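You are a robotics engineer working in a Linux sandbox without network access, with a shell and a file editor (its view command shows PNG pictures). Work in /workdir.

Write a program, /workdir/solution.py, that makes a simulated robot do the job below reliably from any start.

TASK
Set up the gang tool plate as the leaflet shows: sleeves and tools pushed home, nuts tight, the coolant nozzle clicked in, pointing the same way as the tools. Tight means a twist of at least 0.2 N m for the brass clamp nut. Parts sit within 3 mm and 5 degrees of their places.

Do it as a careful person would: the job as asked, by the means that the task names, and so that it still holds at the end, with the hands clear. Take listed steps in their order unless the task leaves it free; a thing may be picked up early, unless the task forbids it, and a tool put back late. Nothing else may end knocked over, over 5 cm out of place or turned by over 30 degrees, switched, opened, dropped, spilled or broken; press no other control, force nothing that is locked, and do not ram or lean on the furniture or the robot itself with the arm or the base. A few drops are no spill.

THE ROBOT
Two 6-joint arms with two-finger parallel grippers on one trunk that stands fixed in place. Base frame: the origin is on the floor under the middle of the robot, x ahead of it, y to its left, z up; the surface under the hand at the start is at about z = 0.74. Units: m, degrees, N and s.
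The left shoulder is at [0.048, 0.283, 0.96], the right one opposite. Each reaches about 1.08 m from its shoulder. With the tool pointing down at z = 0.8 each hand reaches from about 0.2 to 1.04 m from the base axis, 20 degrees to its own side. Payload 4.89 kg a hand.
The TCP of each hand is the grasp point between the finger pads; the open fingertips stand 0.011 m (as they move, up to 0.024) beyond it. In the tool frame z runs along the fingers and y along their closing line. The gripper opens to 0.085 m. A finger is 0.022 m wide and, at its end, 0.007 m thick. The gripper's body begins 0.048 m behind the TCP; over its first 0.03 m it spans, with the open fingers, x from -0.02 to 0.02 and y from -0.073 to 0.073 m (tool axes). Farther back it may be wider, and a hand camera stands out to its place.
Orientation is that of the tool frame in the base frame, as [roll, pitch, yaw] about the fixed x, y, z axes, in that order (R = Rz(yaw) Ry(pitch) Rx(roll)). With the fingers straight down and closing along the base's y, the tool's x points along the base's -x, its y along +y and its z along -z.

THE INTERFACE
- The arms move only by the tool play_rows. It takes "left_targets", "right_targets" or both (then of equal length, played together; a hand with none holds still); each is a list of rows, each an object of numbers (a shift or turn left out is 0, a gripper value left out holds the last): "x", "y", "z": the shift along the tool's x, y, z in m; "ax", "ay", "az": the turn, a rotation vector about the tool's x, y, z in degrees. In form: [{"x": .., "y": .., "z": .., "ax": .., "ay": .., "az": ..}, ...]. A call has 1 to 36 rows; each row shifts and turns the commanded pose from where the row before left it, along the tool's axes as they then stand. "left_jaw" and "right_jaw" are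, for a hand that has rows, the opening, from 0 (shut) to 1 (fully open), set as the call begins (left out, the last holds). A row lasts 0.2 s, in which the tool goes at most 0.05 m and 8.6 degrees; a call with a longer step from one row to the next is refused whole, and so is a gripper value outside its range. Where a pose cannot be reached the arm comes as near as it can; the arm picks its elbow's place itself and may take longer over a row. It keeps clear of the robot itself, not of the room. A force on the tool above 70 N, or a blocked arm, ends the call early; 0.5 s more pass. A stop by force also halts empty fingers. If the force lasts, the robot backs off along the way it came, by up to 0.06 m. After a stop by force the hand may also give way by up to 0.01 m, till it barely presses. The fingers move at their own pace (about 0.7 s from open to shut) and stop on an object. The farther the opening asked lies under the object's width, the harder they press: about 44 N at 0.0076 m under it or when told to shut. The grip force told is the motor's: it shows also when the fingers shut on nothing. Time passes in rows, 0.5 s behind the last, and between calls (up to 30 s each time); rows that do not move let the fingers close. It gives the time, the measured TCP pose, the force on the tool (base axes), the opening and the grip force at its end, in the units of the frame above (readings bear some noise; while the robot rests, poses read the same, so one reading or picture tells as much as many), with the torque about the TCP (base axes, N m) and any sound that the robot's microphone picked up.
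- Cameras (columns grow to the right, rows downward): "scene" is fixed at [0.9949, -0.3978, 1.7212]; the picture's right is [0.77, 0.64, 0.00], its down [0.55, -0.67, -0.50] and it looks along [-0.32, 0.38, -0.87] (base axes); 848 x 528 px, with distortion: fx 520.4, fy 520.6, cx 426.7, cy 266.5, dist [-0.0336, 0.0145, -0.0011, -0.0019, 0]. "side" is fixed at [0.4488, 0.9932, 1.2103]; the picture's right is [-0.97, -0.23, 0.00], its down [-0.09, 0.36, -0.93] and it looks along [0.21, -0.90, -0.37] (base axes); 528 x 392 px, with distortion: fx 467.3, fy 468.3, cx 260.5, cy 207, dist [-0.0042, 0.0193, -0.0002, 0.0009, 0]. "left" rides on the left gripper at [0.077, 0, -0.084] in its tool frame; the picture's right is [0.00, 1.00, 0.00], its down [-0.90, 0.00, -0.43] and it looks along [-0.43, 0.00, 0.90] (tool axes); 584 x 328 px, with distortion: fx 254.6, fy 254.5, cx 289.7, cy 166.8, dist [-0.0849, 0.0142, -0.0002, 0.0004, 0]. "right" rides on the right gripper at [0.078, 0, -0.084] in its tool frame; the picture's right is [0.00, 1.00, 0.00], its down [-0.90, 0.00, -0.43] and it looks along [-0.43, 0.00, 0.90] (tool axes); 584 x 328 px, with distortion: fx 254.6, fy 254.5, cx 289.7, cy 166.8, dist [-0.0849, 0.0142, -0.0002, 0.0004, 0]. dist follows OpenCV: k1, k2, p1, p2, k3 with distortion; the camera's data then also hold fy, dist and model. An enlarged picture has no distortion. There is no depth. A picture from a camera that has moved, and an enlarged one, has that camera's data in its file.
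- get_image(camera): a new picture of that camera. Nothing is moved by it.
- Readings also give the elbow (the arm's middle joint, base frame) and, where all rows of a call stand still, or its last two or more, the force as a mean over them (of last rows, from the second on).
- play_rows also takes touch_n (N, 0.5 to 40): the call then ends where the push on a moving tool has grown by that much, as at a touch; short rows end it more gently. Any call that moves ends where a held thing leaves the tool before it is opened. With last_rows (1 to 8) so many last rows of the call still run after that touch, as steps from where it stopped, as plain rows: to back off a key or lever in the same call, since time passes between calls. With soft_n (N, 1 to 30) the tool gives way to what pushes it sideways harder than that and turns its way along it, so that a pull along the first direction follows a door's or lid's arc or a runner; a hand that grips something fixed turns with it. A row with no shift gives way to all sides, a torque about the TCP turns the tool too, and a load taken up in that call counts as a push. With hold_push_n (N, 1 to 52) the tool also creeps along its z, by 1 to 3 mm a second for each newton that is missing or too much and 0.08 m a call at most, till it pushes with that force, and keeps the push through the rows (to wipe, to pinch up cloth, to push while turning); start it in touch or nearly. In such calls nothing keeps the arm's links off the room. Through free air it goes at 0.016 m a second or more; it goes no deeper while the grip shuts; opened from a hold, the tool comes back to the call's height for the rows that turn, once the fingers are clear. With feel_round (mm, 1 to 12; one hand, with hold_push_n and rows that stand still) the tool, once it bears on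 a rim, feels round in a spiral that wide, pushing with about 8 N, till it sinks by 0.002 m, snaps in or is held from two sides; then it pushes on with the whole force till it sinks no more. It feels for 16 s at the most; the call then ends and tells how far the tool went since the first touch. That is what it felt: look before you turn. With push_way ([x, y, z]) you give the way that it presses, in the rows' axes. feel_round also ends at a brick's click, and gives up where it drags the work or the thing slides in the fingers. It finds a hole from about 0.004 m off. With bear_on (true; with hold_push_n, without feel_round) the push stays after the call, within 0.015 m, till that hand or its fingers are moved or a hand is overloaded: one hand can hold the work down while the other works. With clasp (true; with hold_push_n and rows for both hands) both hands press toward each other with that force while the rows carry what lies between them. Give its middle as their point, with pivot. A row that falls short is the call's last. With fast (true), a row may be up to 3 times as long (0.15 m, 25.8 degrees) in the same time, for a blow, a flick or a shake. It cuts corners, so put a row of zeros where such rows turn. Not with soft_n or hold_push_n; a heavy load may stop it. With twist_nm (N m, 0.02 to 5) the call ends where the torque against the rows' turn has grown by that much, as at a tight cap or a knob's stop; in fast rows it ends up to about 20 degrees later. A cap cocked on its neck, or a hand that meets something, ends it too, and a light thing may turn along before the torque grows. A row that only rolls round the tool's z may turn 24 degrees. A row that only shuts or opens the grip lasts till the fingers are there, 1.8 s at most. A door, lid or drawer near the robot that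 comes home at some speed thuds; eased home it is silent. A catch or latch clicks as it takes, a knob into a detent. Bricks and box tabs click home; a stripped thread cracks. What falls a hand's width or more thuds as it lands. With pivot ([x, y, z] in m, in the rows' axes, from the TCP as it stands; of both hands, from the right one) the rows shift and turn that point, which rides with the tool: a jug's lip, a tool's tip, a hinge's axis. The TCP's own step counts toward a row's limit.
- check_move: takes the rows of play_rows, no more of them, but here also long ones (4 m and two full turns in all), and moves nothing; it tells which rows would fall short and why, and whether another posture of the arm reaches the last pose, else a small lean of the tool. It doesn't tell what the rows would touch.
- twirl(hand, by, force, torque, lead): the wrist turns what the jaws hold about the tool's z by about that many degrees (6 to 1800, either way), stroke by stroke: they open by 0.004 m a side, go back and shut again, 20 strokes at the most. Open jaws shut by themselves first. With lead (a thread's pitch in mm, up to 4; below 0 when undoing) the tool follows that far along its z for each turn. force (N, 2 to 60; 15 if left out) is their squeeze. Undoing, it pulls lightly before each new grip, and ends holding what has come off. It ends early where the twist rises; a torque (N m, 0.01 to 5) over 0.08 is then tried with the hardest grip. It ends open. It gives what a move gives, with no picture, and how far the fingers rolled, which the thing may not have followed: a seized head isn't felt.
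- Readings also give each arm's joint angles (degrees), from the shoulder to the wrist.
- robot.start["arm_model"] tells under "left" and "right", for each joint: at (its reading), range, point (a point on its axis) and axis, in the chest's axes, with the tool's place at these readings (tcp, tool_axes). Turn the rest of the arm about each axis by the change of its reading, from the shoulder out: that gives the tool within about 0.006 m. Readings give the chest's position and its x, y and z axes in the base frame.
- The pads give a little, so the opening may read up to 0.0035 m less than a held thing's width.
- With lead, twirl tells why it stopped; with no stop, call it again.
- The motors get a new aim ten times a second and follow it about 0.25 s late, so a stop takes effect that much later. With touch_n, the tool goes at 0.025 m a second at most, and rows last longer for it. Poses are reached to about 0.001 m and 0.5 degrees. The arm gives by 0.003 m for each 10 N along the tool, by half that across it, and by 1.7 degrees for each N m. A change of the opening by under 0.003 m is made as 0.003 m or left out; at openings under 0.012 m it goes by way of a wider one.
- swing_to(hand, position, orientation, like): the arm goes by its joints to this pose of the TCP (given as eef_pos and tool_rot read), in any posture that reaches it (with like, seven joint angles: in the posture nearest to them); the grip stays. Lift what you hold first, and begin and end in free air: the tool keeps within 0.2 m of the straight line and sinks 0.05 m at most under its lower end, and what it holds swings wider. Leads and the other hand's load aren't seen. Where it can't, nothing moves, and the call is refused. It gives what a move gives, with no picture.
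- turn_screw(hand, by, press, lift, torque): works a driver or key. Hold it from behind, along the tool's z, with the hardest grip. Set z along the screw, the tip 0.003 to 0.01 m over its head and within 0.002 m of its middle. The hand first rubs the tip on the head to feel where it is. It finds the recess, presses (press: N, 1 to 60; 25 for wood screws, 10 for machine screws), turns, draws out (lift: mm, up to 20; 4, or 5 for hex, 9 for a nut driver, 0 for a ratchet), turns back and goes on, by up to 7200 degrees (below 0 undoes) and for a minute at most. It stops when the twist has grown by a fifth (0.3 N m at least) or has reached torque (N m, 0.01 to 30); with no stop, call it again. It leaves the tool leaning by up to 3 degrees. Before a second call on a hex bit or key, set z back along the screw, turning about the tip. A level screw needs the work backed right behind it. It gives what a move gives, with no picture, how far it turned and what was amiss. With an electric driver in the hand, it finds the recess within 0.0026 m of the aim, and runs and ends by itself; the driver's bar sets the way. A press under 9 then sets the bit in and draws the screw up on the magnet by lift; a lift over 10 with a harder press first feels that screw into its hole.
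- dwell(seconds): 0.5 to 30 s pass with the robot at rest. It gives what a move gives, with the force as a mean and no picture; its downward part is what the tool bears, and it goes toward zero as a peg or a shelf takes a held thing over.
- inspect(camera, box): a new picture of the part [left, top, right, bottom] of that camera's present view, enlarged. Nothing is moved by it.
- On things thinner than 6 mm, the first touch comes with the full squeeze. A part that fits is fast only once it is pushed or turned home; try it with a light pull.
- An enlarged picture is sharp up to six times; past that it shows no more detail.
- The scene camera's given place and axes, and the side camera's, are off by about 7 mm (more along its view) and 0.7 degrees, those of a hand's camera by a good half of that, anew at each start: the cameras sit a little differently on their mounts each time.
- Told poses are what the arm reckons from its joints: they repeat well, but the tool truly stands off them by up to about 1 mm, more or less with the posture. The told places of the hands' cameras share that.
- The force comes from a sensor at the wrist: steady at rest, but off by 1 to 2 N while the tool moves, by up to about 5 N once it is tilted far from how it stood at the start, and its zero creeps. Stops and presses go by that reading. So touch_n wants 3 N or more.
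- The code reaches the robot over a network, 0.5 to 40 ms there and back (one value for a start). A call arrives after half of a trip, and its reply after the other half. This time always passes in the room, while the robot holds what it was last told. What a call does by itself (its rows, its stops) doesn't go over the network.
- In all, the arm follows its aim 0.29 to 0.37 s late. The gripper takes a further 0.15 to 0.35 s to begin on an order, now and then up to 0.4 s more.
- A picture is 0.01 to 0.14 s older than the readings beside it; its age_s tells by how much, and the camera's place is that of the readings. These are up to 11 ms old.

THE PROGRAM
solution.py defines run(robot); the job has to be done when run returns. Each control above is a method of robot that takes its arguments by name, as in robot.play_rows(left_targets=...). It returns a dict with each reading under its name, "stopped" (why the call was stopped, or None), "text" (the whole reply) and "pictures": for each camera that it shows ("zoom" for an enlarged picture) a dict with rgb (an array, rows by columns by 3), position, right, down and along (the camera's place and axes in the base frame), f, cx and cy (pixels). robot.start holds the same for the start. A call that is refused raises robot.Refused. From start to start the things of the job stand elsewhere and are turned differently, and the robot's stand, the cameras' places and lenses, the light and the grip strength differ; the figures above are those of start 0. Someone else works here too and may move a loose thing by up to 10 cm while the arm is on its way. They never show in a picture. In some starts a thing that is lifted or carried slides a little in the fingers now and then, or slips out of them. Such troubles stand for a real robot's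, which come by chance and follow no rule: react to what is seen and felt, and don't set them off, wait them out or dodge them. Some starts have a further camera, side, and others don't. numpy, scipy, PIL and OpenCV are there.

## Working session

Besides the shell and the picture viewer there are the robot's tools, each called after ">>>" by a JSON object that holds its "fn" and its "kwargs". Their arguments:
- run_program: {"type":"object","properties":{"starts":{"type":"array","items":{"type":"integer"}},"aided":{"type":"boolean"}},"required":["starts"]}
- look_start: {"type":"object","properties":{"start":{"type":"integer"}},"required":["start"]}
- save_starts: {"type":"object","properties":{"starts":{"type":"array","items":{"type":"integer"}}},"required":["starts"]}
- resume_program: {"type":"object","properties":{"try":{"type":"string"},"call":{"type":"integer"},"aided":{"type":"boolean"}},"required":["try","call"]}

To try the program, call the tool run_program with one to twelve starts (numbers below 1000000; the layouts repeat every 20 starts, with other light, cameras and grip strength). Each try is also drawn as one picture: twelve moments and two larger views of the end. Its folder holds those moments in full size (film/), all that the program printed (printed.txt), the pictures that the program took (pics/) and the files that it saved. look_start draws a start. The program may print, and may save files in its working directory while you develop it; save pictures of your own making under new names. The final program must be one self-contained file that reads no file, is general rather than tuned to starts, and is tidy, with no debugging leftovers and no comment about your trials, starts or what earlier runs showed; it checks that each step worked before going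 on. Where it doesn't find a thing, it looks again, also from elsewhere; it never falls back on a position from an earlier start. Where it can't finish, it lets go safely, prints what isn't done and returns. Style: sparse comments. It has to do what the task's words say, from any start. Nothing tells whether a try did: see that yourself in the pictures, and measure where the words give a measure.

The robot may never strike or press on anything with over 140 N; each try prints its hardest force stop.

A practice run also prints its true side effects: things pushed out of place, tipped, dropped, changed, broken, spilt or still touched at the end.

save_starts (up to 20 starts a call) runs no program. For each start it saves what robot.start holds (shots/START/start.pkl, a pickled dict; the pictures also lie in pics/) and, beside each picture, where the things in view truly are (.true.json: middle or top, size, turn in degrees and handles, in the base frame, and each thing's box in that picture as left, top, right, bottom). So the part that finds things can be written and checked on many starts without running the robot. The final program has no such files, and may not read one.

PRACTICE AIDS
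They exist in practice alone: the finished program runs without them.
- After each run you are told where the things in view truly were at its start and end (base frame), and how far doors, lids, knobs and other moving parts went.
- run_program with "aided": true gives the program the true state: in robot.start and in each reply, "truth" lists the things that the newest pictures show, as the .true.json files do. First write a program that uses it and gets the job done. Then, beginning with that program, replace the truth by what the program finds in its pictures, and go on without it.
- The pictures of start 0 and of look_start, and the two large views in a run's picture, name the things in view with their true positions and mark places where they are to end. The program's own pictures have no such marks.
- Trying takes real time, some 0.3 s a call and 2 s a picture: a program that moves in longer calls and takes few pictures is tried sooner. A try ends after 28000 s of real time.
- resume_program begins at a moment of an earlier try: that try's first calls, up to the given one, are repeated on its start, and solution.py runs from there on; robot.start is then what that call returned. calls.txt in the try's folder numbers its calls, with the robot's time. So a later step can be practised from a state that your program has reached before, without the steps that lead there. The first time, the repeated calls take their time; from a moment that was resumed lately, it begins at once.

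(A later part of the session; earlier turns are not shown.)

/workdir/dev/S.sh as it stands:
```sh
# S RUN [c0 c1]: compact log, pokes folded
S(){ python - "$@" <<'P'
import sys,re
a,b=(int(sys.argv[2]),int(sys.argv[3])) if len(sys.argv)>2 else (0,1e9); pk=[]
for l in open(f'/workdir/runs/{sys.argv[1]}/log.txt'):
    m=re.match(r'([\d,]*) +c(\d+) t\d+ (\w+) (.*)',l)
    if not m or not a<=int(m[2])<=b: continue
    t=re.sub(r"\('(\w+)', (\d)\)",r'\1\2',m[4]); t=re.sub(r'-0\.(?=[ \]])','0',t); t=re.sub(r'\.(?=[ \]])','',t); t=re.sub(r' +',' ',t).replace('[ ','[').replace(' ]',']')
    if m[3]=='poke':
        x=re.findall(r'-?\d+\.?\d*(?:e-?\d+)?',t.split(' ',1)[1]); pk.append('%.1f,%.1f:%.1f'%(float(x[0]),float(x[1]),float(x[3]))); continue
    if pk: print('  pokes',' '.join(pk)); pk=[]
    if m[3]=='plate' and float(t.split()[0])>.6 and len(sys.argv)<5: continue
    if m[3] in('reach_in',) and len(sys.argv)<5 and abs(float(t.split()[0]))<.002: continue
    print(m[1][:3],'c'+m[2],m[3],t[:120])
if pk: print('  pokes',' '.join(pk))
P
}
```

```bash
cd /workdir && . dev/S.sh; S 024_start39 | grep -E "twirl|trouble|moved|push|measure (sle|red|yel|blu|gre)" | cut -c1-110 | head -48
```

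```text
 c11 twirl s rolled: -360.0 / strokes: 4 [807.5 40.5 826.4][-179.5 0.7 161.8] 0.0373
 c24 push red0 7 [-0.3 -0.2 -0.6][-0.1 0.2 0.1] [-0.1 -0.1 -1] False
 c25 push red0 10 [-0.3 -0.2 -0.5][0 0.3 0.1] [0.3 -0.1 -1.6] False
004 c29 measure sleeve0 0.843 0.692 [0 0.1 -1][0.1 -0.1 0]
005 c29 measure red0 0.473 0.978 [0 0.1 0.3][0.1 0.1 0]
 c39 twirl s rolled: -360.0 / strokes: 4 [804 -25.4 825.8][-179.2 -0.1 161.6] 0.0373
 c52 push yellow1 7 [-0.3 -0.6 1.2][0.1 0.3 0.5] [-0.2 -0.3 -0.4] False
 c53 push yellow1 10 [-0.3 -0.5 1.3][0 0.4 0.1] [-1.4 0.2 -0.9] False
009 c57 measure sleeve1 0.881 0.784 [0 0.1 -0.3][0 -0.1 0]
010 c57 measure yellow1 0.61 0.958 [0.1 -0.1 -0.2][0 -0.1 0]
 c67 twirl s rolled: -360.0 / strokes: 4 [799.8 -92 826.1][-179.8 0.1 -168.2] 0.0373
 c78 push blue2 7 [0 0.4 -0.3][0.1 0 0.2] [-4.6 1 0.2] False
 c79 push blue2 10 [-0.1 0.4 -0.2][0 0.3 0.3] [-3.1 1.4 0.5] False
014 c83 measure sleeve2 0.812 0.762 [0 0.1 -0.3][0.1 -0.1 0]
015 c83 measure blue2 0.736 0.97 [0.1 0 -0.2][-0.1 -0.2 0]
 c93 twirl s rolled: -360.0 / strokes: 4 [796.6 -158.3 826.3][179.7 0 -152.9] 0.0373
 c106 push green3 7 [-0.3 -0.2 0.1][0.1 0 -0.2] [-2.7 2.8 -0.2] False
 c107 push green3 10 [-0.4 -0.2 0.2][0.1 0.5 -0.2] [-2.7 2.1 0] False
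019 c111 measure sleeve3 0.786 0.822 [0 0.1 -0.2][0 0 0]
020 c111 measure green3 0.828 0.994 [0.1 0 -0.1][0 -0.1 0]
022 c113 measure sleeve0 0.811 0.76 [0 0.1 -0.5][0 0 0]
023 c113 measure red0 0.595 0.951 [0.1 0.2 -0.5][-0.3 -0.1 0]
025 c115 measure sleeve1 0.915 0.864 [0 0 -0.4][0 0 0]
026 c115 measure yellow1 0.737 0.927 [0.1 0 -0.3][-0.3 -0.2 0]
028 c117 measure sleeve2 0.961 0.715 [0 0.1 -0.5][0.1 0 0]
029 c117 measure blue2 0.752 0.974 [0 -0.1 0.3][0 0 0]
031 c119 measure sleeve3 0.985 0.718 [0 0 -0.4][0 -0.1 0]
032 c119 measure green3 0.795 0.982 [0.1 0 -0.1][-0.1 -0.2 0]
 c131 twirl s rolled: 352.0 / strokes: 5 / stopped: the twist at the wrist rose to the torque asked for [807.4
 c144 twirl s rolled: 285.0 / strokes: 4 / stopped: the twist at the wrist rose to the torque asked for [804 -
 c160 twirl s rolled: 352.0 / strokes: 5 / stopped: the twist at the wrist rose to the torque asked for [800.6
 c172 twirl s rolled: 351.0 / strokes: 5 / stopped: the twist at the wrist rose to the torque asked for [797.2
054 c178 measure sleeve0 0.837 0.819 [0 0.2 -0.4][0 0 0]
055 c178 measure red0 0.554 0.952 [0.1 0.1 -0.5][-0.1 -0.1 0]
058 c180 measure sleeve1 0.954 0.802 [0 0.1 -0.5][0.1 0 0]
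059 c180 measure yellow1 0.713 0.946 [0 0 -0.5][-0.3 -0.1 0]
062 c182 measure sleeve2 0.968 0.759 [0 0.1 -0.5][0.1 0 0]
063 c182 measure blue2 0.759 0.975 [0 -0.1 0.4][0 0 0]
066 c184 measure sleeve3 0.996 0.798 [0 0.1 -0.6][-0.1 -0.1 0]
067 c184 measure green3 0.787 1 [0 0 0.6][0.1 0 0]
070 c186 measure sleeve0 0.816 0.816 [0 0.1 -0.8][0 0 0]
071 c186 measure red0 0.592 0.949 [0 0.2 -0.7][0 -0.1 0]
074 c188 measure sleeve1 0.938 0.826 [0.1 0.1 -0.5][0.1 0 0]
075 c188 measure yellow1 0.663 0.933 [0 0.1 -0.4][-0.1 -0.1 0]
078 c190 measure sleeve2 0.971 0.735 [0 0 -0.6][0 0 0]
079 c190 measure blue2 0.757 0.97 [0 -0.1 0.3][0.2 0 0]
082 c192 measure sleeve3 0.965 0.785 [0 0.1 -0.6][0 0 0]
083 c192 measure green3 0.802 1 [0 0 0.7][0 0 0]
```

```bash
cd /workdir && ./mk.sh && wc -l src/*.py solution.py && tail -20 solution.py && cat mk.sh && cat dev/hook.py && ls runs | tail -20
```

```text
2380 solution.py
   355 src/a_geom.py
   257 src/b_vision.py
   160 src/c_arm.py
   129 src/d_colour.py
   248 src/e_bench.py
   374 src/f_plan.py
   205 src/g_eyes.py
   588 src/h_job.py
  2380 solution.py
  4696 total
    robot=_Count(robot)
    if 'pictures' not in robot.start or 'left' not in robot.start['pictures'] or RESUME:
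        robot.start['pictures']={h:robot.get_image(camera=h)['pictures'][h] for h in ('left','right')}
    job=DBG['job']=Job(robot)
    if RESUME:
        S=pickle.load(open(RESUME,'rb')); job.bench.__dict__.update(S['bench']); job.bench.loose=[Part(*p) for p in job.bench.loose]; job.done=set(S['done'])
        for a,c,m,l in zip(job.rig.arms,S['cal'],S['aim'],S['load']): a.correction=c; a.aim=m; a.kind=l[0]; a.hold=l[1] and Hold(*l[1])
        job.calibrate=lambda arm:None
    if ONLY:
        job.done={s for s in STEPS if s[0] not in ONLY}; rv=job.review; job.review=lambda steps:rv([s for s in steps if s[0] in ONLY])
    real_attempt=job.attempt
    def attempt(*a):
        if (_time.time()-DBG['t0']>LIMIT or sum(job.failures.values())>MAXFAIL) and not isinstance(a[0],Arm): job.failures[a[0]]+=99; print('dev limit'); return
        return real_attempt(*a)
    job.attempt=attempt
    try: job.run()
    finally: print('calls',DBG['calls'],'t',job.rig.last['t'],'real',round(_time.time()-DBG['t0']),'fail',{(f'{k[0][:3]}{k[1]}' if isinstance(k,tuple) and len(k)==2 else 'stage' if isinstance(k,tuple) else 'arm'):round(v,1) for k,v in job.failures.items() if v})
RESUME=ONLY=None
LIMIT=9000
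MAXFAIL=12
#!/bin/bash
cd /workdir; cat src/[a-y]_*.py dev/hook.py > solution.py
[ -n "$1" ] && echo "RESUME='/workdir/runs/$1'" >> solution.py
python -m pyflakes solution.py 2>/dev/null | grep -v redefinition; python -c "import ast;ast.parse(open('solution.py').read())"; wc -l solution.py


import pickle, os, time as _time
DBG={'n':0,'job':None,'t0':_time.time()}
LOGF=open('log.txt','w')
def fmt(T): return str(np.round(T[:3,3]*1e3,1))+str(np.round(Rotation.from_matrix(T[:3,:3]).as_euler('xyz',degrees=True),1))
np.set_printoptions(suppress=True,linewidth=200)
def save_view(view,tag='v',**k):
    DBG['n']+=1; name='%03d_%s'%(DBG['n'],tag)
    d={k:v for k,v in view.__dict__.items() if k not in('smooth','screen','blurs','own_hand','masks','bare')}
    d['rgb']=cv2.imencode('.png',d['rgb'])[1]; d['extra']=k
    pickle.dump(d,open(name+'.pkl','wb'))
    return name[:3]
def _txt(a):
    if isinstance(a,Part): return f'{a.kind}{fmt(a.T)}{"C" if a.cradled else a.floor}'
    if isinstance(a,np.ndarray):
        if a.shape==(4,4): return fmt(a)
        if a.shape==(6,): return str(np.round(a[:3]*1e3,1))+str(np.round(np.degrees(a[3:]),1))
        return str(a.round(3))
    if isinstance(a,(float,np.floating)): return '%.3g'%a
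    return str(a).replace('\n',' / ')
def _state(job):
    b=job.bench
    return dict(bench=dict(b.__dict__,loose=[(p.kind,p.T,p.floor,p.cradled) for p in b.loose]),done=list(job.done),cal=[a.correction for a in job.rig.arms],
                aim=[a.aim for a in job.rig.arms],load=[(a.kind,a.hold and tuple(a.hold)) for a in job.rig.arms])
def LOG(tag,*a,view=None,**k):
    job=DBG['job']; n='   '
    if tag=='survey':
        n=','.join(save_view(v,'wide') for v in a[1] if not hasattr(v,'saved') and not setattr(v,'saved',1)); a=(dict(job.missing()),job.bench.plate,*job.bench.easels)
    if view is not None:
        b=job.bench; k['scene']=dict(plate=b.plate,mounted=dict(b.mounted),loose=[(p.kind,p.T) for p in b.loose],held=[(x.kind,x.held) for x in job.rig.arms if x.hold is not None])
        k['args']=[(x.kind,x.T,x.floor,x.cradled) if isinstance(x,Part) else x for x in a]; n=save_view(view,tag,**k)
    if tag in('survey','pick','detour','plate_move','trouble','moved'): pickle.dump(_state(job),open('state_%d.pkl'%DBG['calls'],'wb'))
    print(n,'c%d t%.0f'%(DBG['calls'],job.rig.last['t']),tag,*[_txt(x) for x in a],file=LOGF,flush=True)
class _Count:
    def __init__(s,r): s._r=r; DBG['calls']=0
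    def __getattr__(s,k):
        v=getattr(s._r,k)
        if k in('start','Refused'): return v
        def f(**kw):
            DBG['calls']+=1; return v(**kw)
        return f
import warnings; warnings.simplefilter('ignore')
def run(robot):
    robot=_Count(robot)
    if 'pictures' not in robot.start or 'left' not in robot.start['pictures'] or RESUME:
        robot.start['pictures']={h:robot.get_image(camera=h)['pictures'][h] for h in ('left','right')}
    job=DBG['job']=Job(robot)
    if RESUME:
        S=pickle.load(open(RESUME,'rb')); job.bench.__dict__.update(S['bench']); job.bench.loose=[Part(*p) for p in job.bench.loose]; job.done=set(S['done'])
        for a,c,m,l in zip(job.rig.arms,S['cal'],S['aim'],S['load']): a.correction=c; a.aim=m; a.kind=l[0]; a.hold=l[1] and Hold(*l[1])
        job.calibrate=lambda arm:None
    if ONLY:
        job.done={s for s in STEPS if s[0] not in ONLY}; rv=job.review; job.review=lambda steps:rv([s for s in steps if s[0] in ONLY])
    real_attempt=job.attempt
    def attempt(*a):
        if (_time.time()-DBG['t0']>LIMIT or sum(job.failures.values())>MAXFAIL) and not isinstance(a[0],Arm): job.failures[a[0]]+=99; print('dev limit'); return
        return real_attempt(*a)
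    job.attempt=attempt
    try: job.run()
    finally: print('calls',DBG['calls'],'t',job.rig.last['t'],'real',round(_time.time()-DBG['t0']),'fail',{(f'{k[0][:3]}{k[1]}' if isinstance(k,tuple) and len(k)==2 else 'stage' if isinstance(k,tuple) else 'arm'):round(v,1) for k,v in job.failures.items() if v})
RESUME=ONLY=None
LIMIT=9000
MAXFAIL=12
019_start0
019_start21
019_start33
019_start34
020_start0
020_start20
020_start33
020_start34
021_start20
021_start24
021_start25
021_start27
021_start29
021_start31
021_start38
021_start39
022_start24
022_start31
023_start39
024_start39
```

```bash
cd /workdir && cat src/h_job.py
```

```text
# ---------------------------------------------------------------- handling

NUT_TORQUE = 0.35
THREAD_PITCH = 1.0
PATIENCE = 9
MOUTH = 3.5             # a part that is this far (mm) past a face has found its hole
# A try at a hole: its forces (N), and how far off (mm) the chamfers still meet.
POKES = {"holder": ((8, 11, 15), 1.4), "nut": ((5, 8, 12), 1.6), "nozzle": ((5, 14, 24, 36), 1.3),
         **{kind: ((4, 7, 11), 2.1) for kind in BORED}}


class Hole:
    """Where a hole and its face are likely to be (mm), from how deep the tries that missed it went."""

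    TICKS = np.arange(-3.6, 3.7, 0.2)
    x, y, face = np.meshgrid(TICKS, TICKS, TICKS, indexing="ij")

    def __init__(self, guess, chamfer):
        self.chamfer = chamfer
        spread = (self.x - guess[0]) ** 2 + (self.y - guess[1]) ** 2
        self.chance = (np.exp(-spread / 0.9) + 0.03 * np.exp(-spread / 7)) * np.exp(-self.face ** 2 / 8)

    def likeliest(self):
        chance = gaussian_filter(self.chance.sum(2), 1.2)
        return np.r_[self.TICKS[list(np.unravel_index(chance.argmax(), chance.shape))], 0]

    def level(self):
        return (self.chance * self.face).sum() / self.chance.sum()

    def missed(self, at, depth):
        """Takes in a try; gives the chance that it has come down on the chamfer."""
        off = np.hypot(self.x - at[0], self.y - at[1])
        error = depth - self.face - 0.85 * np.maximum(0, self.chamfer - off)
        chance = self.chance * (np.exp(-error ** 2 / 0.12) + 0.03) * (1 - 0.85 * np.exp(-(off / 0.5) ** 4))
        self.chance = gaussian_filter(chance / chance.sum(), 0.6)
        return self.chance[off < 0.9].sum()


class Job(Eyes):
    def __init__(self, robot):
        super().__init__(robot)
        self.done = set()
        self.failures = collections.Counter()
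        self.bias = collections.defaultdict(lambda: np.zeros(3))        # where holes have lain, for each arm
        self.luck = np.random.default_rng(0)

    def close_on(self, arm, kind, hold, T):
        """Shuts the fingers on a part that the tool's pose T would hold just as planned."""
        arm.grip(0)
        shift = difference(inv(arm.pose) @ T @ hold.G, hold.G) * (1, 0, 1, 0, 1, 0)
        arm.kind, arm.hold = kind, hold._replace(G=nudged(hold.G, shift))
        LOG("closed", kind, arm.width, shift)
        if not arm.holding:
            arm.grip(max(arm.width, hold.width) + 0.006)
            arm.kind = arm.hold = None
            raise Trouble(f"the fingers didn't close on the {kind}")

    def let_go(self, arm):
        arm.grip(arm.hold.width + 0.008)
        arm.kind = arm.hold = None
        self.back_off(arm)

    def back_off(self, arm):
        arm.move(backed(arm.aim, 0.03), speed=0.01)
        arm.move(backed(arm.aim, STANDOFF - 0.03))

    def reach_in(self, arm, T, start, past=0.0):
        """Moves the open hand along its axis onto T, by touch."""
        arm.settle(np.zeros(3), backed(T, start)[:3, 3], T[:3, 2], 0.0004)
        error = arm.aim @ inv(arm.pose)
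        stopped = arm.move(backed(error @ T, 0.004), speed=0.005, touch_n=6)
        stopped = stopped or arm.move(backed(error @ T, -past), speed=0.001, touch_n=4)
        short = (T[:3, 3] - arm.pose[:3, 3]) @ T[:3, 2]
        LOG("reach_in", short, stopped)
        if short > 0.0035:
            raise Trouble("the fingers met something on their way in")
        if past and not stopped:
            arm.move(error @ T)

    def take_hold(self, pick):
        arm, part, H = pick.arm, pick.part, inv(pick.part.T) @ pick.T
        self.travel(arm, backed(pick.T, STANDOFF), max(pick.opening, 0.05))
        part = self.identify(arm, [part.kind], apply(part.T, np.array(PATCHES[part.kind][1]) * MM), part)
        if part is None:
            self.bench.loose.remove(pick.part)
        self.scan(arm)
        if part not in self.bench.loose:
            raise Moved(f"the {pick.part.kind} isn't where it was")
        change = difference(part.T @ H, pick.T)
        if np.linalg.norm(change[:3]) > 0.007 or np.linalg.norm(change[3:]) > 0.12 or part.cradled != pick.part.cradled:
            raise Moved(f"the {part.kind} lies differently")
        T, hull = part.T @ H, apply(part.T, part.shape.hull())
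        start = (hull[:, 2].max() + 0.004 - apply(T, empty_hand(pick.hold.width).ends)[:, 2].min()) / -T[2, 2]
        arm.move(backed(T, start), speed=0.02, jaw=pick.opening)
        arm.grip(pick.opening)
        view, screen = arm.view(hull), self.bench.screen(part.T[:3, 3], part)
        seen_at, score = max((fit([view], part.shape, guess, part.slack, reach=0.002, screen=screen)
                              for guess in part.guesses), key=lambda found: found[1])
        LOG("near", part.kind, score, difference(seen_at, part.T), view=view, T=seen_at)
        turned, part.T = angle(seen_at[:3, 2], part.T[:3, 2]) > 90, seen_at
        if score < 0.4 or turned:
            self.back_off(arm)
            raise Moved(f"the {part.kind} lies differently")
        T = part.T @ H
        arm.move(backed(T, start))
        self.reach_in(arm, T, start, 0.002 if part.cradled else 0.0)
        self.close_on(arm, part.kind, pick.hold, T)
        self.bench.loose.remove(part)

    def fetch(self, pick):
        arm, kind = pick.arm, pick.part.kind
        self.take_hold(pick)
        arm.shift(0.004 * Z, speed=0.004)
        aside = self.planner.way_out(arm, self.hand(arm), pick.part)
        stopped = arm.move(aside, lifted(aside, self.hand(arm)), speed=0.005, touch_n=6)
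        if not arm.holding:
            raise Trouble(f"the {kind} has slipped out of the fingers")
        if stopped:
            arm.shift((aside[2, 3] - 0.004 - arm.aim[2, 3]) * Z, speed=0.005)
            self.bench.loose.append(Part(kind, arm.held, pick.part.floor, pick.part.cradled))
            self.let_go(arm)
            raise Trouble(f"the {kind} has caught on something")

    def set_down(self, laying):
        arm, place = laying.arm, laying.T @ laying.hold.G
        self.travel(arm, lifted(place @ inv(arm.hold.G), self.hand(arm)))
        if arm.hold.width != HOSE_WIDTH:
            self.look(arm, [place[:3, 3]])
        T = place @ inv(arm.hold.G)
        if angle(T[:3, 2], laying.T[:3, 2]) > 6:
            raise Trouble(f"the {arm.kind} has turned in the fingers")
        if arm.move(shifted(T, 0.006 * Z), touch_n=6) or not arm.holding:
            raise Trouble(f"the {arm.kind} hasn't come down to the table")
        arm.shift(-0.01 * Z, speed=0.001, touch_n=3.5)

    def lay(self, laying):
        self.set_down(laying)
        self.bench.loose.append(laying.part)
        self.let_go(laying.arm)

    def deepen(self, arm):
        """Rests a part that only the fingertips hold on the table, and takes it again further down."""
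        kind, hold, laying = arm.kind, arm.hold, self.planner.laying(arm)
        if laying is None:
            return
        self.set_down(laying)
        self.bench.loose.append(laying.part)
        T, laid = shifted(arm.pose, (laying.part.T[2, 3] - arm.held[2, 3]) * Z), arm.hold.G
        deep = hold._replace(G=shifted(hold.G, -DEEPER * Z))
        arm.kind = arm.hold = None
        arm.grip(hold.width + 0.004)
        T = T @ laid @ inv(deep.G)
        arm.move(arm.aim @ inv(arm.pose) @ T, speed=0.002, touch_n=5)
        self.close_on(arm, kind, deep, T)
        self.bench.loose.remove(laying.part)
        arm.shift(0.015 * Z, speed=0.005)

    def relocate(self, pick, laying):
        LOG("detour", pick.part.kind, pick.arm.name, pick.T, laying.T)
        self.fetch(pick)
        self.lay(laying)

    def roll_over(self, part):
        """Rolls the nozzle onto its usual side by its hose, or takes it to where there is room for that."""
        pick = self.planner.rolling(part, self.bench.cloud(part, near=part.middle))
        if pick is None:
            return self.relocate(*self.planner.detour(part, lambda *place: cost_of(self.planner.rolling(*place))))
        LOG("detour", "roll", pick.arm.name, pick.T)
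        arm = pick.arm
        self.take_hold(pick)
        self.bench.loose.append(Part("nozzle", rolled(arm.held, ROLL[1])))
        G = arm.hold.G
        arm.play([rolled(arm.aim @ G, a) @ inv(G) for a in np.linspace(0, ROLL[0], 24)], touch_n=12)
        LOG("rolled", self.rig.last["stopped"], arm.width, arm.force)
        self.let_go(arm)

    def put_away(self, arm):
        """Lays down whatever the hand holds, or lowers it to the table as it hangs."""
        part, laying = Part(arm.kind, arm.held), self.planner.laying(arm)
        if laying is not None:
            with contextlib.suppress(Trouble):
                return self.lay(laying)
        hand, cloud = self.hand(arm), self.bench.cloud()
        low = shifted(arm.aim, (TABLE + 0.002 - apply(arm.aim, hand.ends)[:, 2].min()) * Z)
        for at in itertools.islice(self.planner.spots(part), 30):
            T = shifted(low, (at - part.middle) * (1, 1, 0))
            if arm.holding and hand.room(arm, T, cloud) > 0.01 and arm.reaches(lifted(T, hand)):
                with contextlib.suppress(Trouble):
                    self.travel(arm, lifted(T, hand))
                break
        if arm.holding:
            arm.shift((low[2, 3] - arm.aim[2, 3] - 0.01) * Z, speed=0.003, touch_n=4)
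        self.let_go(arm)

    def move_plate(self, steps):
        bench = self.bench
        pick, path, blockers = self.planner.plate_move(steps)
        LOG("plate_move", pick.arm.name, path[-1], [part.kind for part in blockers])
        if blockers:
            for part in blockers:
                if part in bench.loose:
                    self.relocate(*self.planner.detour(part, keep_out=path[::4] + path[-1:]))
            raise Moved("the plate's way has been cleared")
        arm, before = pick.arm, bench.plate
        self.travel(arm, backed(pick.T, STANDOFF), pick.opening)
        if not self.watch_plate(self.scan(arm)):
            self.seek_plate(arm)
        if apart(before, bench.plate) > 0.007 or self.missing():
            raise Moved("things have changed around the plate")
        T = bench.plate @ inv(pick.hold.G)
        arm.move(backed(T, 0.06))
        self.reach_in(arm, T, 0.06)
        self.close_on(arm, "plate", pick.hold, T)
        rise = (0.011 + 0.001 * sum(kind == "holder" for kind, _ in bench.mounted)) * Z
        stopped = arm.shift(rise, speed=0.004) or arm.play([shifted(P @ inv(arm.hold.G), rise) for P in path], touch_n=12)
        if arm.holding:
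            arm.shift(-rise, speed=0.002, touch_n=20)
        bench.plate = flat(*arm.held[:2, 3], heading(arm.held[:3, 0]))
        LOG("carried", stopped, bench.plate)
        arm.grip(pick.opening)
        arm.kind = arm.hold = None
        self.back_off(arm)
        if not self.watch_plate(arm.view(), 0.015, 4):
            self.seek_plate(arm)

    def bring(self, step):
        """Fetches a part for the step; None if a part first had to be laid somewhere else."""
        parts = [part for part in self.bench.loose if part.kind == step[0]]
        whim = min(self.failures[step], 3)
        pick = cheapest((pick.cost + apart(part.T, self.bench.plate) + whim * self.luck.random(), pick)
                        for part in parts for pick in self.planner.direct(step, part))
        if pick is not None:
            LOG("pick", step, pick[1].arm.name, pick[1].cost)
            self.fetch(pick[1])
            if pick[1].part.cradled:
                self.deepen(pick[1].arm)
            return pick[1].arm
        for part in parts:
            if part.kind == "nozzle" and upset(part) > 90:
                return self.roll_over(part)
            for thing, test in self.planner.clearings(step, part) + [(part, self.planner.handiness(step, part))]:
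                try:
                    detour = self.planner.detour(thing, test)
                except Trouble:
                    continue
                return self.relocate(*detour)
        raise Trouble(f"there is no way to get at a {step[0]}")

    def before_seat(self, arm, step):
        seated = self.planner.seating(arm, arm.hold, step, care=0)
        if seated is None:
            raise Trouble(f"the {step[0]} can't be seated as it is held")
        return shifted(seated[1], run_up(step[0], self.bench.seat(*step)))

    def to_go(self, arm, step):
        """The way in, and how far the held part still has to go along it."""
        goal, (sign, _, _) = self.bench.seat(*step), ENTRIES[step[0]]
        return sign * goal[:3, 2], (goal[:3, 3] - arm.held[:3, 3]) @ goal[:3, 2] * sign

    def line_up(self, arm, step):
        """Looks at the seat past the held part, then brings the part before it."""
        bench, (kind, station) = self.bench, step
        for _ in range(3):
            above = lifted(self.before_seat(arm, step), self.hand(arm))
            aside, cloud = unit(above[:3, 0] * (1, 1, 0)), bench.cloud(near=above[:3, 3])
            lookouts = [shifted(above, -d * aside) for d in (0.05, 0.035, 0.02)]
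            self.travel(arm, next((T for T in lookouts if self.hand(arm).room(arm, T, cloud) > 0.004), above))
            view = self.look(arm, ring(bench.seat(*step)[:3, 3], 0.08))
            if not self.watch_plate(view):
                self.seek_plate(arm)
                continue
            if kind in BORED:
                bench.fit_holder(view, station)
            before = self.before_seat(arm, step)
            arm.move(lifted(before, self.hand(arm)), speed=0.012)
            if not arm.move(before, speed=0.005, touch_n=8):
                return
        raise Trouble(f"the {kind} can't be brought before its seat")

    def enter(self, arm, step):
        """Takes the held part to its seat and starts it in."""
        kind, key = step[0], (arm.name, step[0] in BORED)
        for _ in range(2):
            hole = Hole(self.bias[key], POKES[kind][1])
            for tries in range(16):
                if tries % 8 == 0:
                    self.line_up(arm, step)
                found = self.poke(arm, step, hole)
                if found is not None:
                    self.bias[key] += 0.4 * (kind in BORED) * (np.clip(found, -1, 1) - self.bias[key])
                    return
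        raise Trouble(f"the {kind} doesn't go in")

    def poke(self, arm, step, hole):
        """Tries the held part at the likeliest place for its hole; gives the offset (mm) if it has gone in."""
        kind, goal = step[0], self.bench.seat(*step)
        way, length, tip = self.to_go(arm, step)[0], ENTRIES[kind][1] * MM, np.array(ENTRIES[kind][2]) * MM
        forces, enough, depths, reckoned = POKES[kind][0], 0.009 if kind in BORED else 0.0045, [], False
        arm.settle(apply(arm.hold.G, tip), apply(goal, tip + hole.likeliest() * MM) - (length + 0.003) * way, way, 0.0003)
        for force in forces:
            beyond = enough + 0.0015 + 0.0003 * (force - forces[0])
            arm.shift((self.to_go(arm, step)[1] - length + beyond) * way, speed=min(0.002, 0.00014 * force), touch_n=force)
            depth = length - self.to_go(arm, step)[1]
            depths.append(depth)
            offset = (apply(inv(goal) @ arm.held, tip) - tip) * (1, 1, 0) / MM
            LOG("poke", step, offset, depth * 1e3, force, arm.force)
            if not arm.holding:
                raise Trouble(f"the {kind} has slipped out of the fingers")
            if depth > enough:
                return offset
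            yielding = kind == "nozzle" and (len(depths) == 1 or depth > depths[0] + 0.0005)
            if not yielding and depth / MM < hole.level() + MOUTH or force == forces[-1]:
                if reckoned or hole.missed(offset, depth / MM) < 0.45:
                    break
                reckoned = True
        arm.shift(-(depth + 0.005) * way, speed=0.002)
        return None

    def push_home(self, arm, step):
        """Pushes a holder, a sleeve or a tool ever harder till it goes no further."""
        kind = step[0]
        for force in (7, 10, 12, 14, 17, 20) if kind in BORED else (10, 16, 22, 28, 34, 40):
            way, before = self.to_go(arm, step)
            arm.shift((max(before, 0) + 0.002 + 0.0003 * force) * way, speed=0.002 if before > 0.004 else 0.001,
                      touch_n=force)
            left = self.to_go(arm, step)[1]
            LOG("push", step, force, inv(self.bench.seat(*step)) @ arm.held, arm.force, self.rig.clicked)
            if not arm.holding or left < 0.003 and (kind == "holder" or before - left < 0.0008):
                break
            if kind == "holder" and left < 0.013:
                self.wiggle(arm)
            elif left > 0.003:
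                self.stir(arm, way, force)

    def click_in(self, arm):
        """Presses the nozzle down ever harder till it clicks."""
        for force in (*range(10, 51, 4), 50, 50):
            if self.rig.clicked or not arm.holding:
                break
            self.bear_down(arm, force)
        for _ in range(2):
            self.bear_down(arm, 0)
        if not self.rig.clicked and not arm.shift(0.02 * Z, speed=0.001, touch_n=9):
            raise Trouble("the nozzle hasn't gone in")

    def bear_down(self, arm, force):
        """Gives way to the force from the side, and brings the downward one nearer to this."""
        felt = arm.force - arm.tare
        arm.shift(np.r_[0.0002 * felt[:2], 0.00033 * (felt[2] - force)], speed=0.001)
        LOG("push", "nozzle", force, inv(self.bench.seat("nozzle", 0)) @ arm.held, arm.force - arm.tare, self.rig.clicked)

    def stir(self, arm, way, force):
        """Circles while pressing on, which gets a part past a ledge that it has caught on."""
        start, across, give = arm.aim, swing(Z, way), force * (0.00015 + 0.00015 * abs(way[2]))
        arm.play([shifted(start, give * min(1, k / 10) * way + 0.0008 * across @ level(45 * k)) for k in range(1, 20)],
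                 touch_n=min(40, force + 6))
        arm.move(shifted(start, way * ((arm.pose[:3, 3] - start[:3, 3]) @ way - 0.001)))

    def wiggle(self, arm):
        """Turns a holder to and fro about its stud till it finds the dowel."""
        stud = apply(inv(arm.pose) @ arm.held, np.array((*STUD_HOLE, 0)) * MM)
        centre = pose(apply(arm.aim, stud))
        start = shifted(arm.aim, -0.002 * Z)
        arm.move(*[centre @ pose(R=turn(Z, a)) @ inv(centre) @ start for a in (3, -3, 0)], spin=1.0)

    def twirl(self, arm, by, force, torque):
        """Turns a nut; tells whether the twist has risen to the torque."""
        reply = self.rig.call("twirl", hand=arm.name, by=by, force=force, torque=torque, lead=THREAD_PITCH * by / abs(by))
        arm.resync()
        LOG("twirl", reply["text"][reply["text"].index("chest axes") + 70:], arm.pose, arm.width)
        return "rose to the torque" in reply["text"]

    def loosen(self, step):
        """Undoes a tight nut by a turn, so that its holder frees the sleeve."""
        arm = self.regrip(step)
        arm.kind = arm.hold = None
        self.bench.mounted[step] = shifted(seat(*step), THREAD_PITCH * MM * Z)
        self.done.discard(step)
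        self.twirl(arm, -360, 40, 4 * NUT_TORQUE)
        arm.grip(0.038)
        self.back_off(arm)

    def tighten(self, arm, step):
        """Runs the nut down its stud till it is tight on the holder."""
        bench, hold = self.bench, holds(resting("nut", RESTS["nut"][0], (0, 0), 0))[0]
        bench.mounted[step] = inv(bench.plate) @ arm.held
        arm.kind = arm.hold = None
        for _ in range(8):
            if arm.pose[2, 2] > -0.9996 or arm.width > 0.03:
                arm.grip(0.038)
                goal = bench.seat(*step)
                height = max(0.0, (bench.plate @ bench.mounted[step])[2, 3] - goal[2, 3] - 0.001)
                R = down(heading(arm.aim[:3, 0]))
                T = pose(goal[:3, 3] + height * Z, R @ hold.G[:3, :3]) @ inv(hold.G)
                arm.move(shifted(T, 0.002 * Z), T, speed=0.002)
                arm.settle(np.zeros(3), T[:3, 3], -Z)
            tight = self.twirl(arm, 720, 15, NUT_TORQUE)
            view = arm.view(ring(bench.seat(*step)[:3, 3], 0.05))
            bench.fit_holder(view, step[1])
            self.watch_plate(view, 0.002, 0)
            T = self.measure(view, step)
            if T is None:
                break
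            bench.mounted[step] = T
            if tight:
                if T[2, 3] - seat(*step)[2, 3] < 0.0015:
                    return self.back_off(arm)
                self.twirl(arm, -240, 40, 4 * NUT_TORQUE)
        arm.grip(0.038)
        raise Trouble("the nut hasn't come tight")

    def regrip(self, step):
        """Takes hold again of a part that is on the plate but not home."""
        bench, mounted = self.bench, self.bench.mounted
        part = Part(step[0], bench.plate @ mounted[step])
        bench.mounted = {other: T for other, T in mounted.items() if other != step}
        if step[0] in BORED:
            part.T[:3, :3] = bench.seat(*step)[:3, :3]
            bench.mounted.pop(("sleeve", step[1]), None)
        pick = first_grasp(part, self.planner.seatable(step), bench.cloud(near=part.middle))[0]
        bench.mounted = mounted
        if pick is None:
            raise Trouble(f"there is no room to take hold of the {step[0]}")
        arm, H = pick.arm, inv(bench.plate) @ pick.T
        self.travel(arm, backed(pick.T, STANDOFF), pick.opening)
        if not self.watch_plate(arm.view(ring(part.middle, 0.07))):
            self.seek_plate(arm)
            raise Moved("the plate has moved")
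        arm.move(backed(bench.plate @ H, 0.04))
        self.reach_in(arm, bench.plate @ H, 0.04)
        self.close_on(arm, step[0], pick.hold, bench.plate @ H)
        del bench.mounted[step]
        if step[0] == "nozzle":
            goal = bench.seat(*step)
            arm.move(pose(arm.held[:3, 3], goal[:3, :3]) @ inv(arm.hold.G), speed=0.002, spin=2)
        return arm

    def note(self, step, T):
        """Enters where a part has been seen on the plate, if at all; tells whether that is home."""
        kind, mounted = step[0], self.bench.mounted
        if T is None:
            mounted.pop(step, None)
            return False
        goal = seat(*step, None if kind == "holder" else mounted.get(("holder", step[1])))
        error = inv(goal) @ T
        proud = -ENTRIES[kind][0] * error[2, 3]
        straight = kind not in ("holder", "nozzle") or angle(error[:3, 0], X) < 3.5
        home = straight and proud < (0.0018 if kind in BORED else 0.0028)
        mounted[step] = T if not home else flat(*T[:2, 3], heading(T[:3, 0]), goal[2, 3]) if kind == "holder" else goal
        return home

    def check(self, arm, steps):
        """Measures parts on the plate from where the hand is; tells whether they are all home."""
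        bench = self.bench
        view = arm.view(np.vstack([ring(bench.seat(*step)[:3, 3], 0.06) for step in steps]
                                  + [apply(bench.seat(*step), SHAPES[step[0]].hull()) for step in steps]))
        if not self.watch_plate(view, 0.008, 2):
            self.seek_plate(arm)
            raise Moved("the plate has moved")
        amiss = []
        for step in steps:
            held_up = step[0] in ("holder", "nozzle") or ("holder", step[1]) in bench.mounted
            if held_up and step[0] in BORED:
                bench.fit_holder(view, step[1], step)
            if not self.note(step, self.measure(view, step) if held_up else None):
                amiss.append(step)
        self.done -= set(amiss)
        return not amiss

    def review(self, steps):
        """Looks over these parts' places on the plate, station by station."""
        steps = [step for step in steps if step[0] != "holder" or step not in self.done]
        for station in range(4):
            for here in ([step for step in steps if step[1] == station and step[0] != "nozzle"],
                         [step for step in steps if step[0] == "nozzle" and station == 3]):
                if here:
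                    arm, T = self.planner.viewpoint(here[0])
                    self.travel(arm, T, OPEN)
                    self.check(arm, here)

    def located(self, step):
        return step in self.bench.mounted or any(part.kind == step[0] for part in self.bench.loose)

    def work(self, step):
        bench, steps = self.bench, [s for s in STEPS if s not in self.done]
        if bench.plate is not None and (self.failures[step] >= 1 or not self.located(step)):
            self.review([step])
        if bench.plate is None or not self.located(step):
            self.survey()
            if bench.plate is None or not self.located(step):
                raise Trouble(f"the {step[0]} or the plate is not to be seen")
        limit, care = 1.6 + 0.4 * len(bench.mounted), 1 if bench.mounted else 2
        if not self.planner.workable(bench.plate, steps, limit, care, self.rig.arms):
            self.move_plate(steps)
            raise Moved("the plate has been moved to where there is room")
        if step[0] in BORED and ("nut", step[1]) in self.done:
            self.loosen(("nut", step[1]))
        covered, tool = [step], (LEAFLET_ORDER[step[1]], step[1])
        if step[0] == "sleeve" and step in bench.mounted and tool in bench.mounted:
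            covered, step = [step, tool], tool          # the tool's collar pushes the sleeve
        if step in bench.mounted:
            arm = self.regrip(step)
        else:
            arm = self.bring(step)
            if arm is None:
                raise Moved("a part has been laid somewhere else")
            self.rig.clicked = False
            self.enter(arm, step)
        if step[0] == "nut":
            arm.shift(-(self.to_go(arm, step)[1] + 0.001) * Z, speed=0.001, touch_n=4)
            self.tighten(arm, step)
        else:
            if step[0] == "nozzle":
                self.click_in(arm)
            else:
                self.push_home(arm, step)
            goal = bench.seat(*step)
            way, left = self.to_go(arm, step)
            if arm.holding:
                bench.mounted[step] = inv(bench.plate) @ shifted(goal, -max(left, 0) * way)
            self.let_go(arm)
        unheard = step[0] == "nozzle" and not self.rig.clicked and self.failures[step] < PATIENCE - 2
        if not self.check(arm, covered) or unheard:
            raise Trouble(f"the {step[0]} isn't home")
        self.done.update(covered)

    def recover(self):
        """Frees the hands and looks at the place where things went wrong."""
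        for arm in self.rig.arms:
            if arm.holding:
                self.put_away(arm)
            elif arm.aim[2, 3] < 1.03:
                if arm.hold is not None:
                    arm.grip(arm.hold.width + 0.008)
                arm.kind = arm.hold = None
                if apply(arm.pose, self.hand(arm).ends)[:, 2].min() < TABLE + CLEAR - 0.01:
                    self.back_off(arm)
                x, y, _ = arm.aim[:3, 3]
                T = pose((np.clip(x - 0.06, 0.45, 0.74), y, 1.04), down(180))
                if arm.reaches(T):
                    self.travel(arm, T, OPEN)
                    self.scan(arm)

    def attempt(self, step, action):
        try:
            action(step)
            return True
        except Moved as news:
            LOG("moved", step, news)
            self.failures[step] += 0.3
        except Trouble as trouble:
            LOG("trouble", step, trouble)
            self.failures[step] += 1
            for _ in range(3):
                try:
                    self.recover()
                    if self.failures[step] % 3 >= 2:
                        self.survey()
                    break
                except Trouble as trouble:
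                    LOG("recovery", trouble)
        return False

    def run(self):
        for arm in self.rig.arms:
            self.attempt(arm, self.calibrate)
        for stage in (tuple(STEPS[:12]), tuple(STEPS[:16]), tuple(STEPS)):
            reviewed = False
            while self.failures[stage] < 3 and not (reviewed and self.done.issuperset(stage)):
                step = next((step for step in stage if step not in self.done), None)
                if step is None:
                    reviewed = self.attempt(stage, self.review)
                    self.failures[stage] += 0.5
                elif self.failures[step] < PATIENCE:
                    self.attempt(step, self.work)
                    reviewed = False
                else:
                    break
        for arm in self.rig.arms:
            self.attempt(arm, self.park)
        undone = [f"{kind} {station + 1}" for kind, station in STEPS if (kind, station) not in self.done]
        print("Not done: " + ", ".join(undone) if undone else "The gang tool plate is set up.")


def run(robot):
    Job(robot).run()
```

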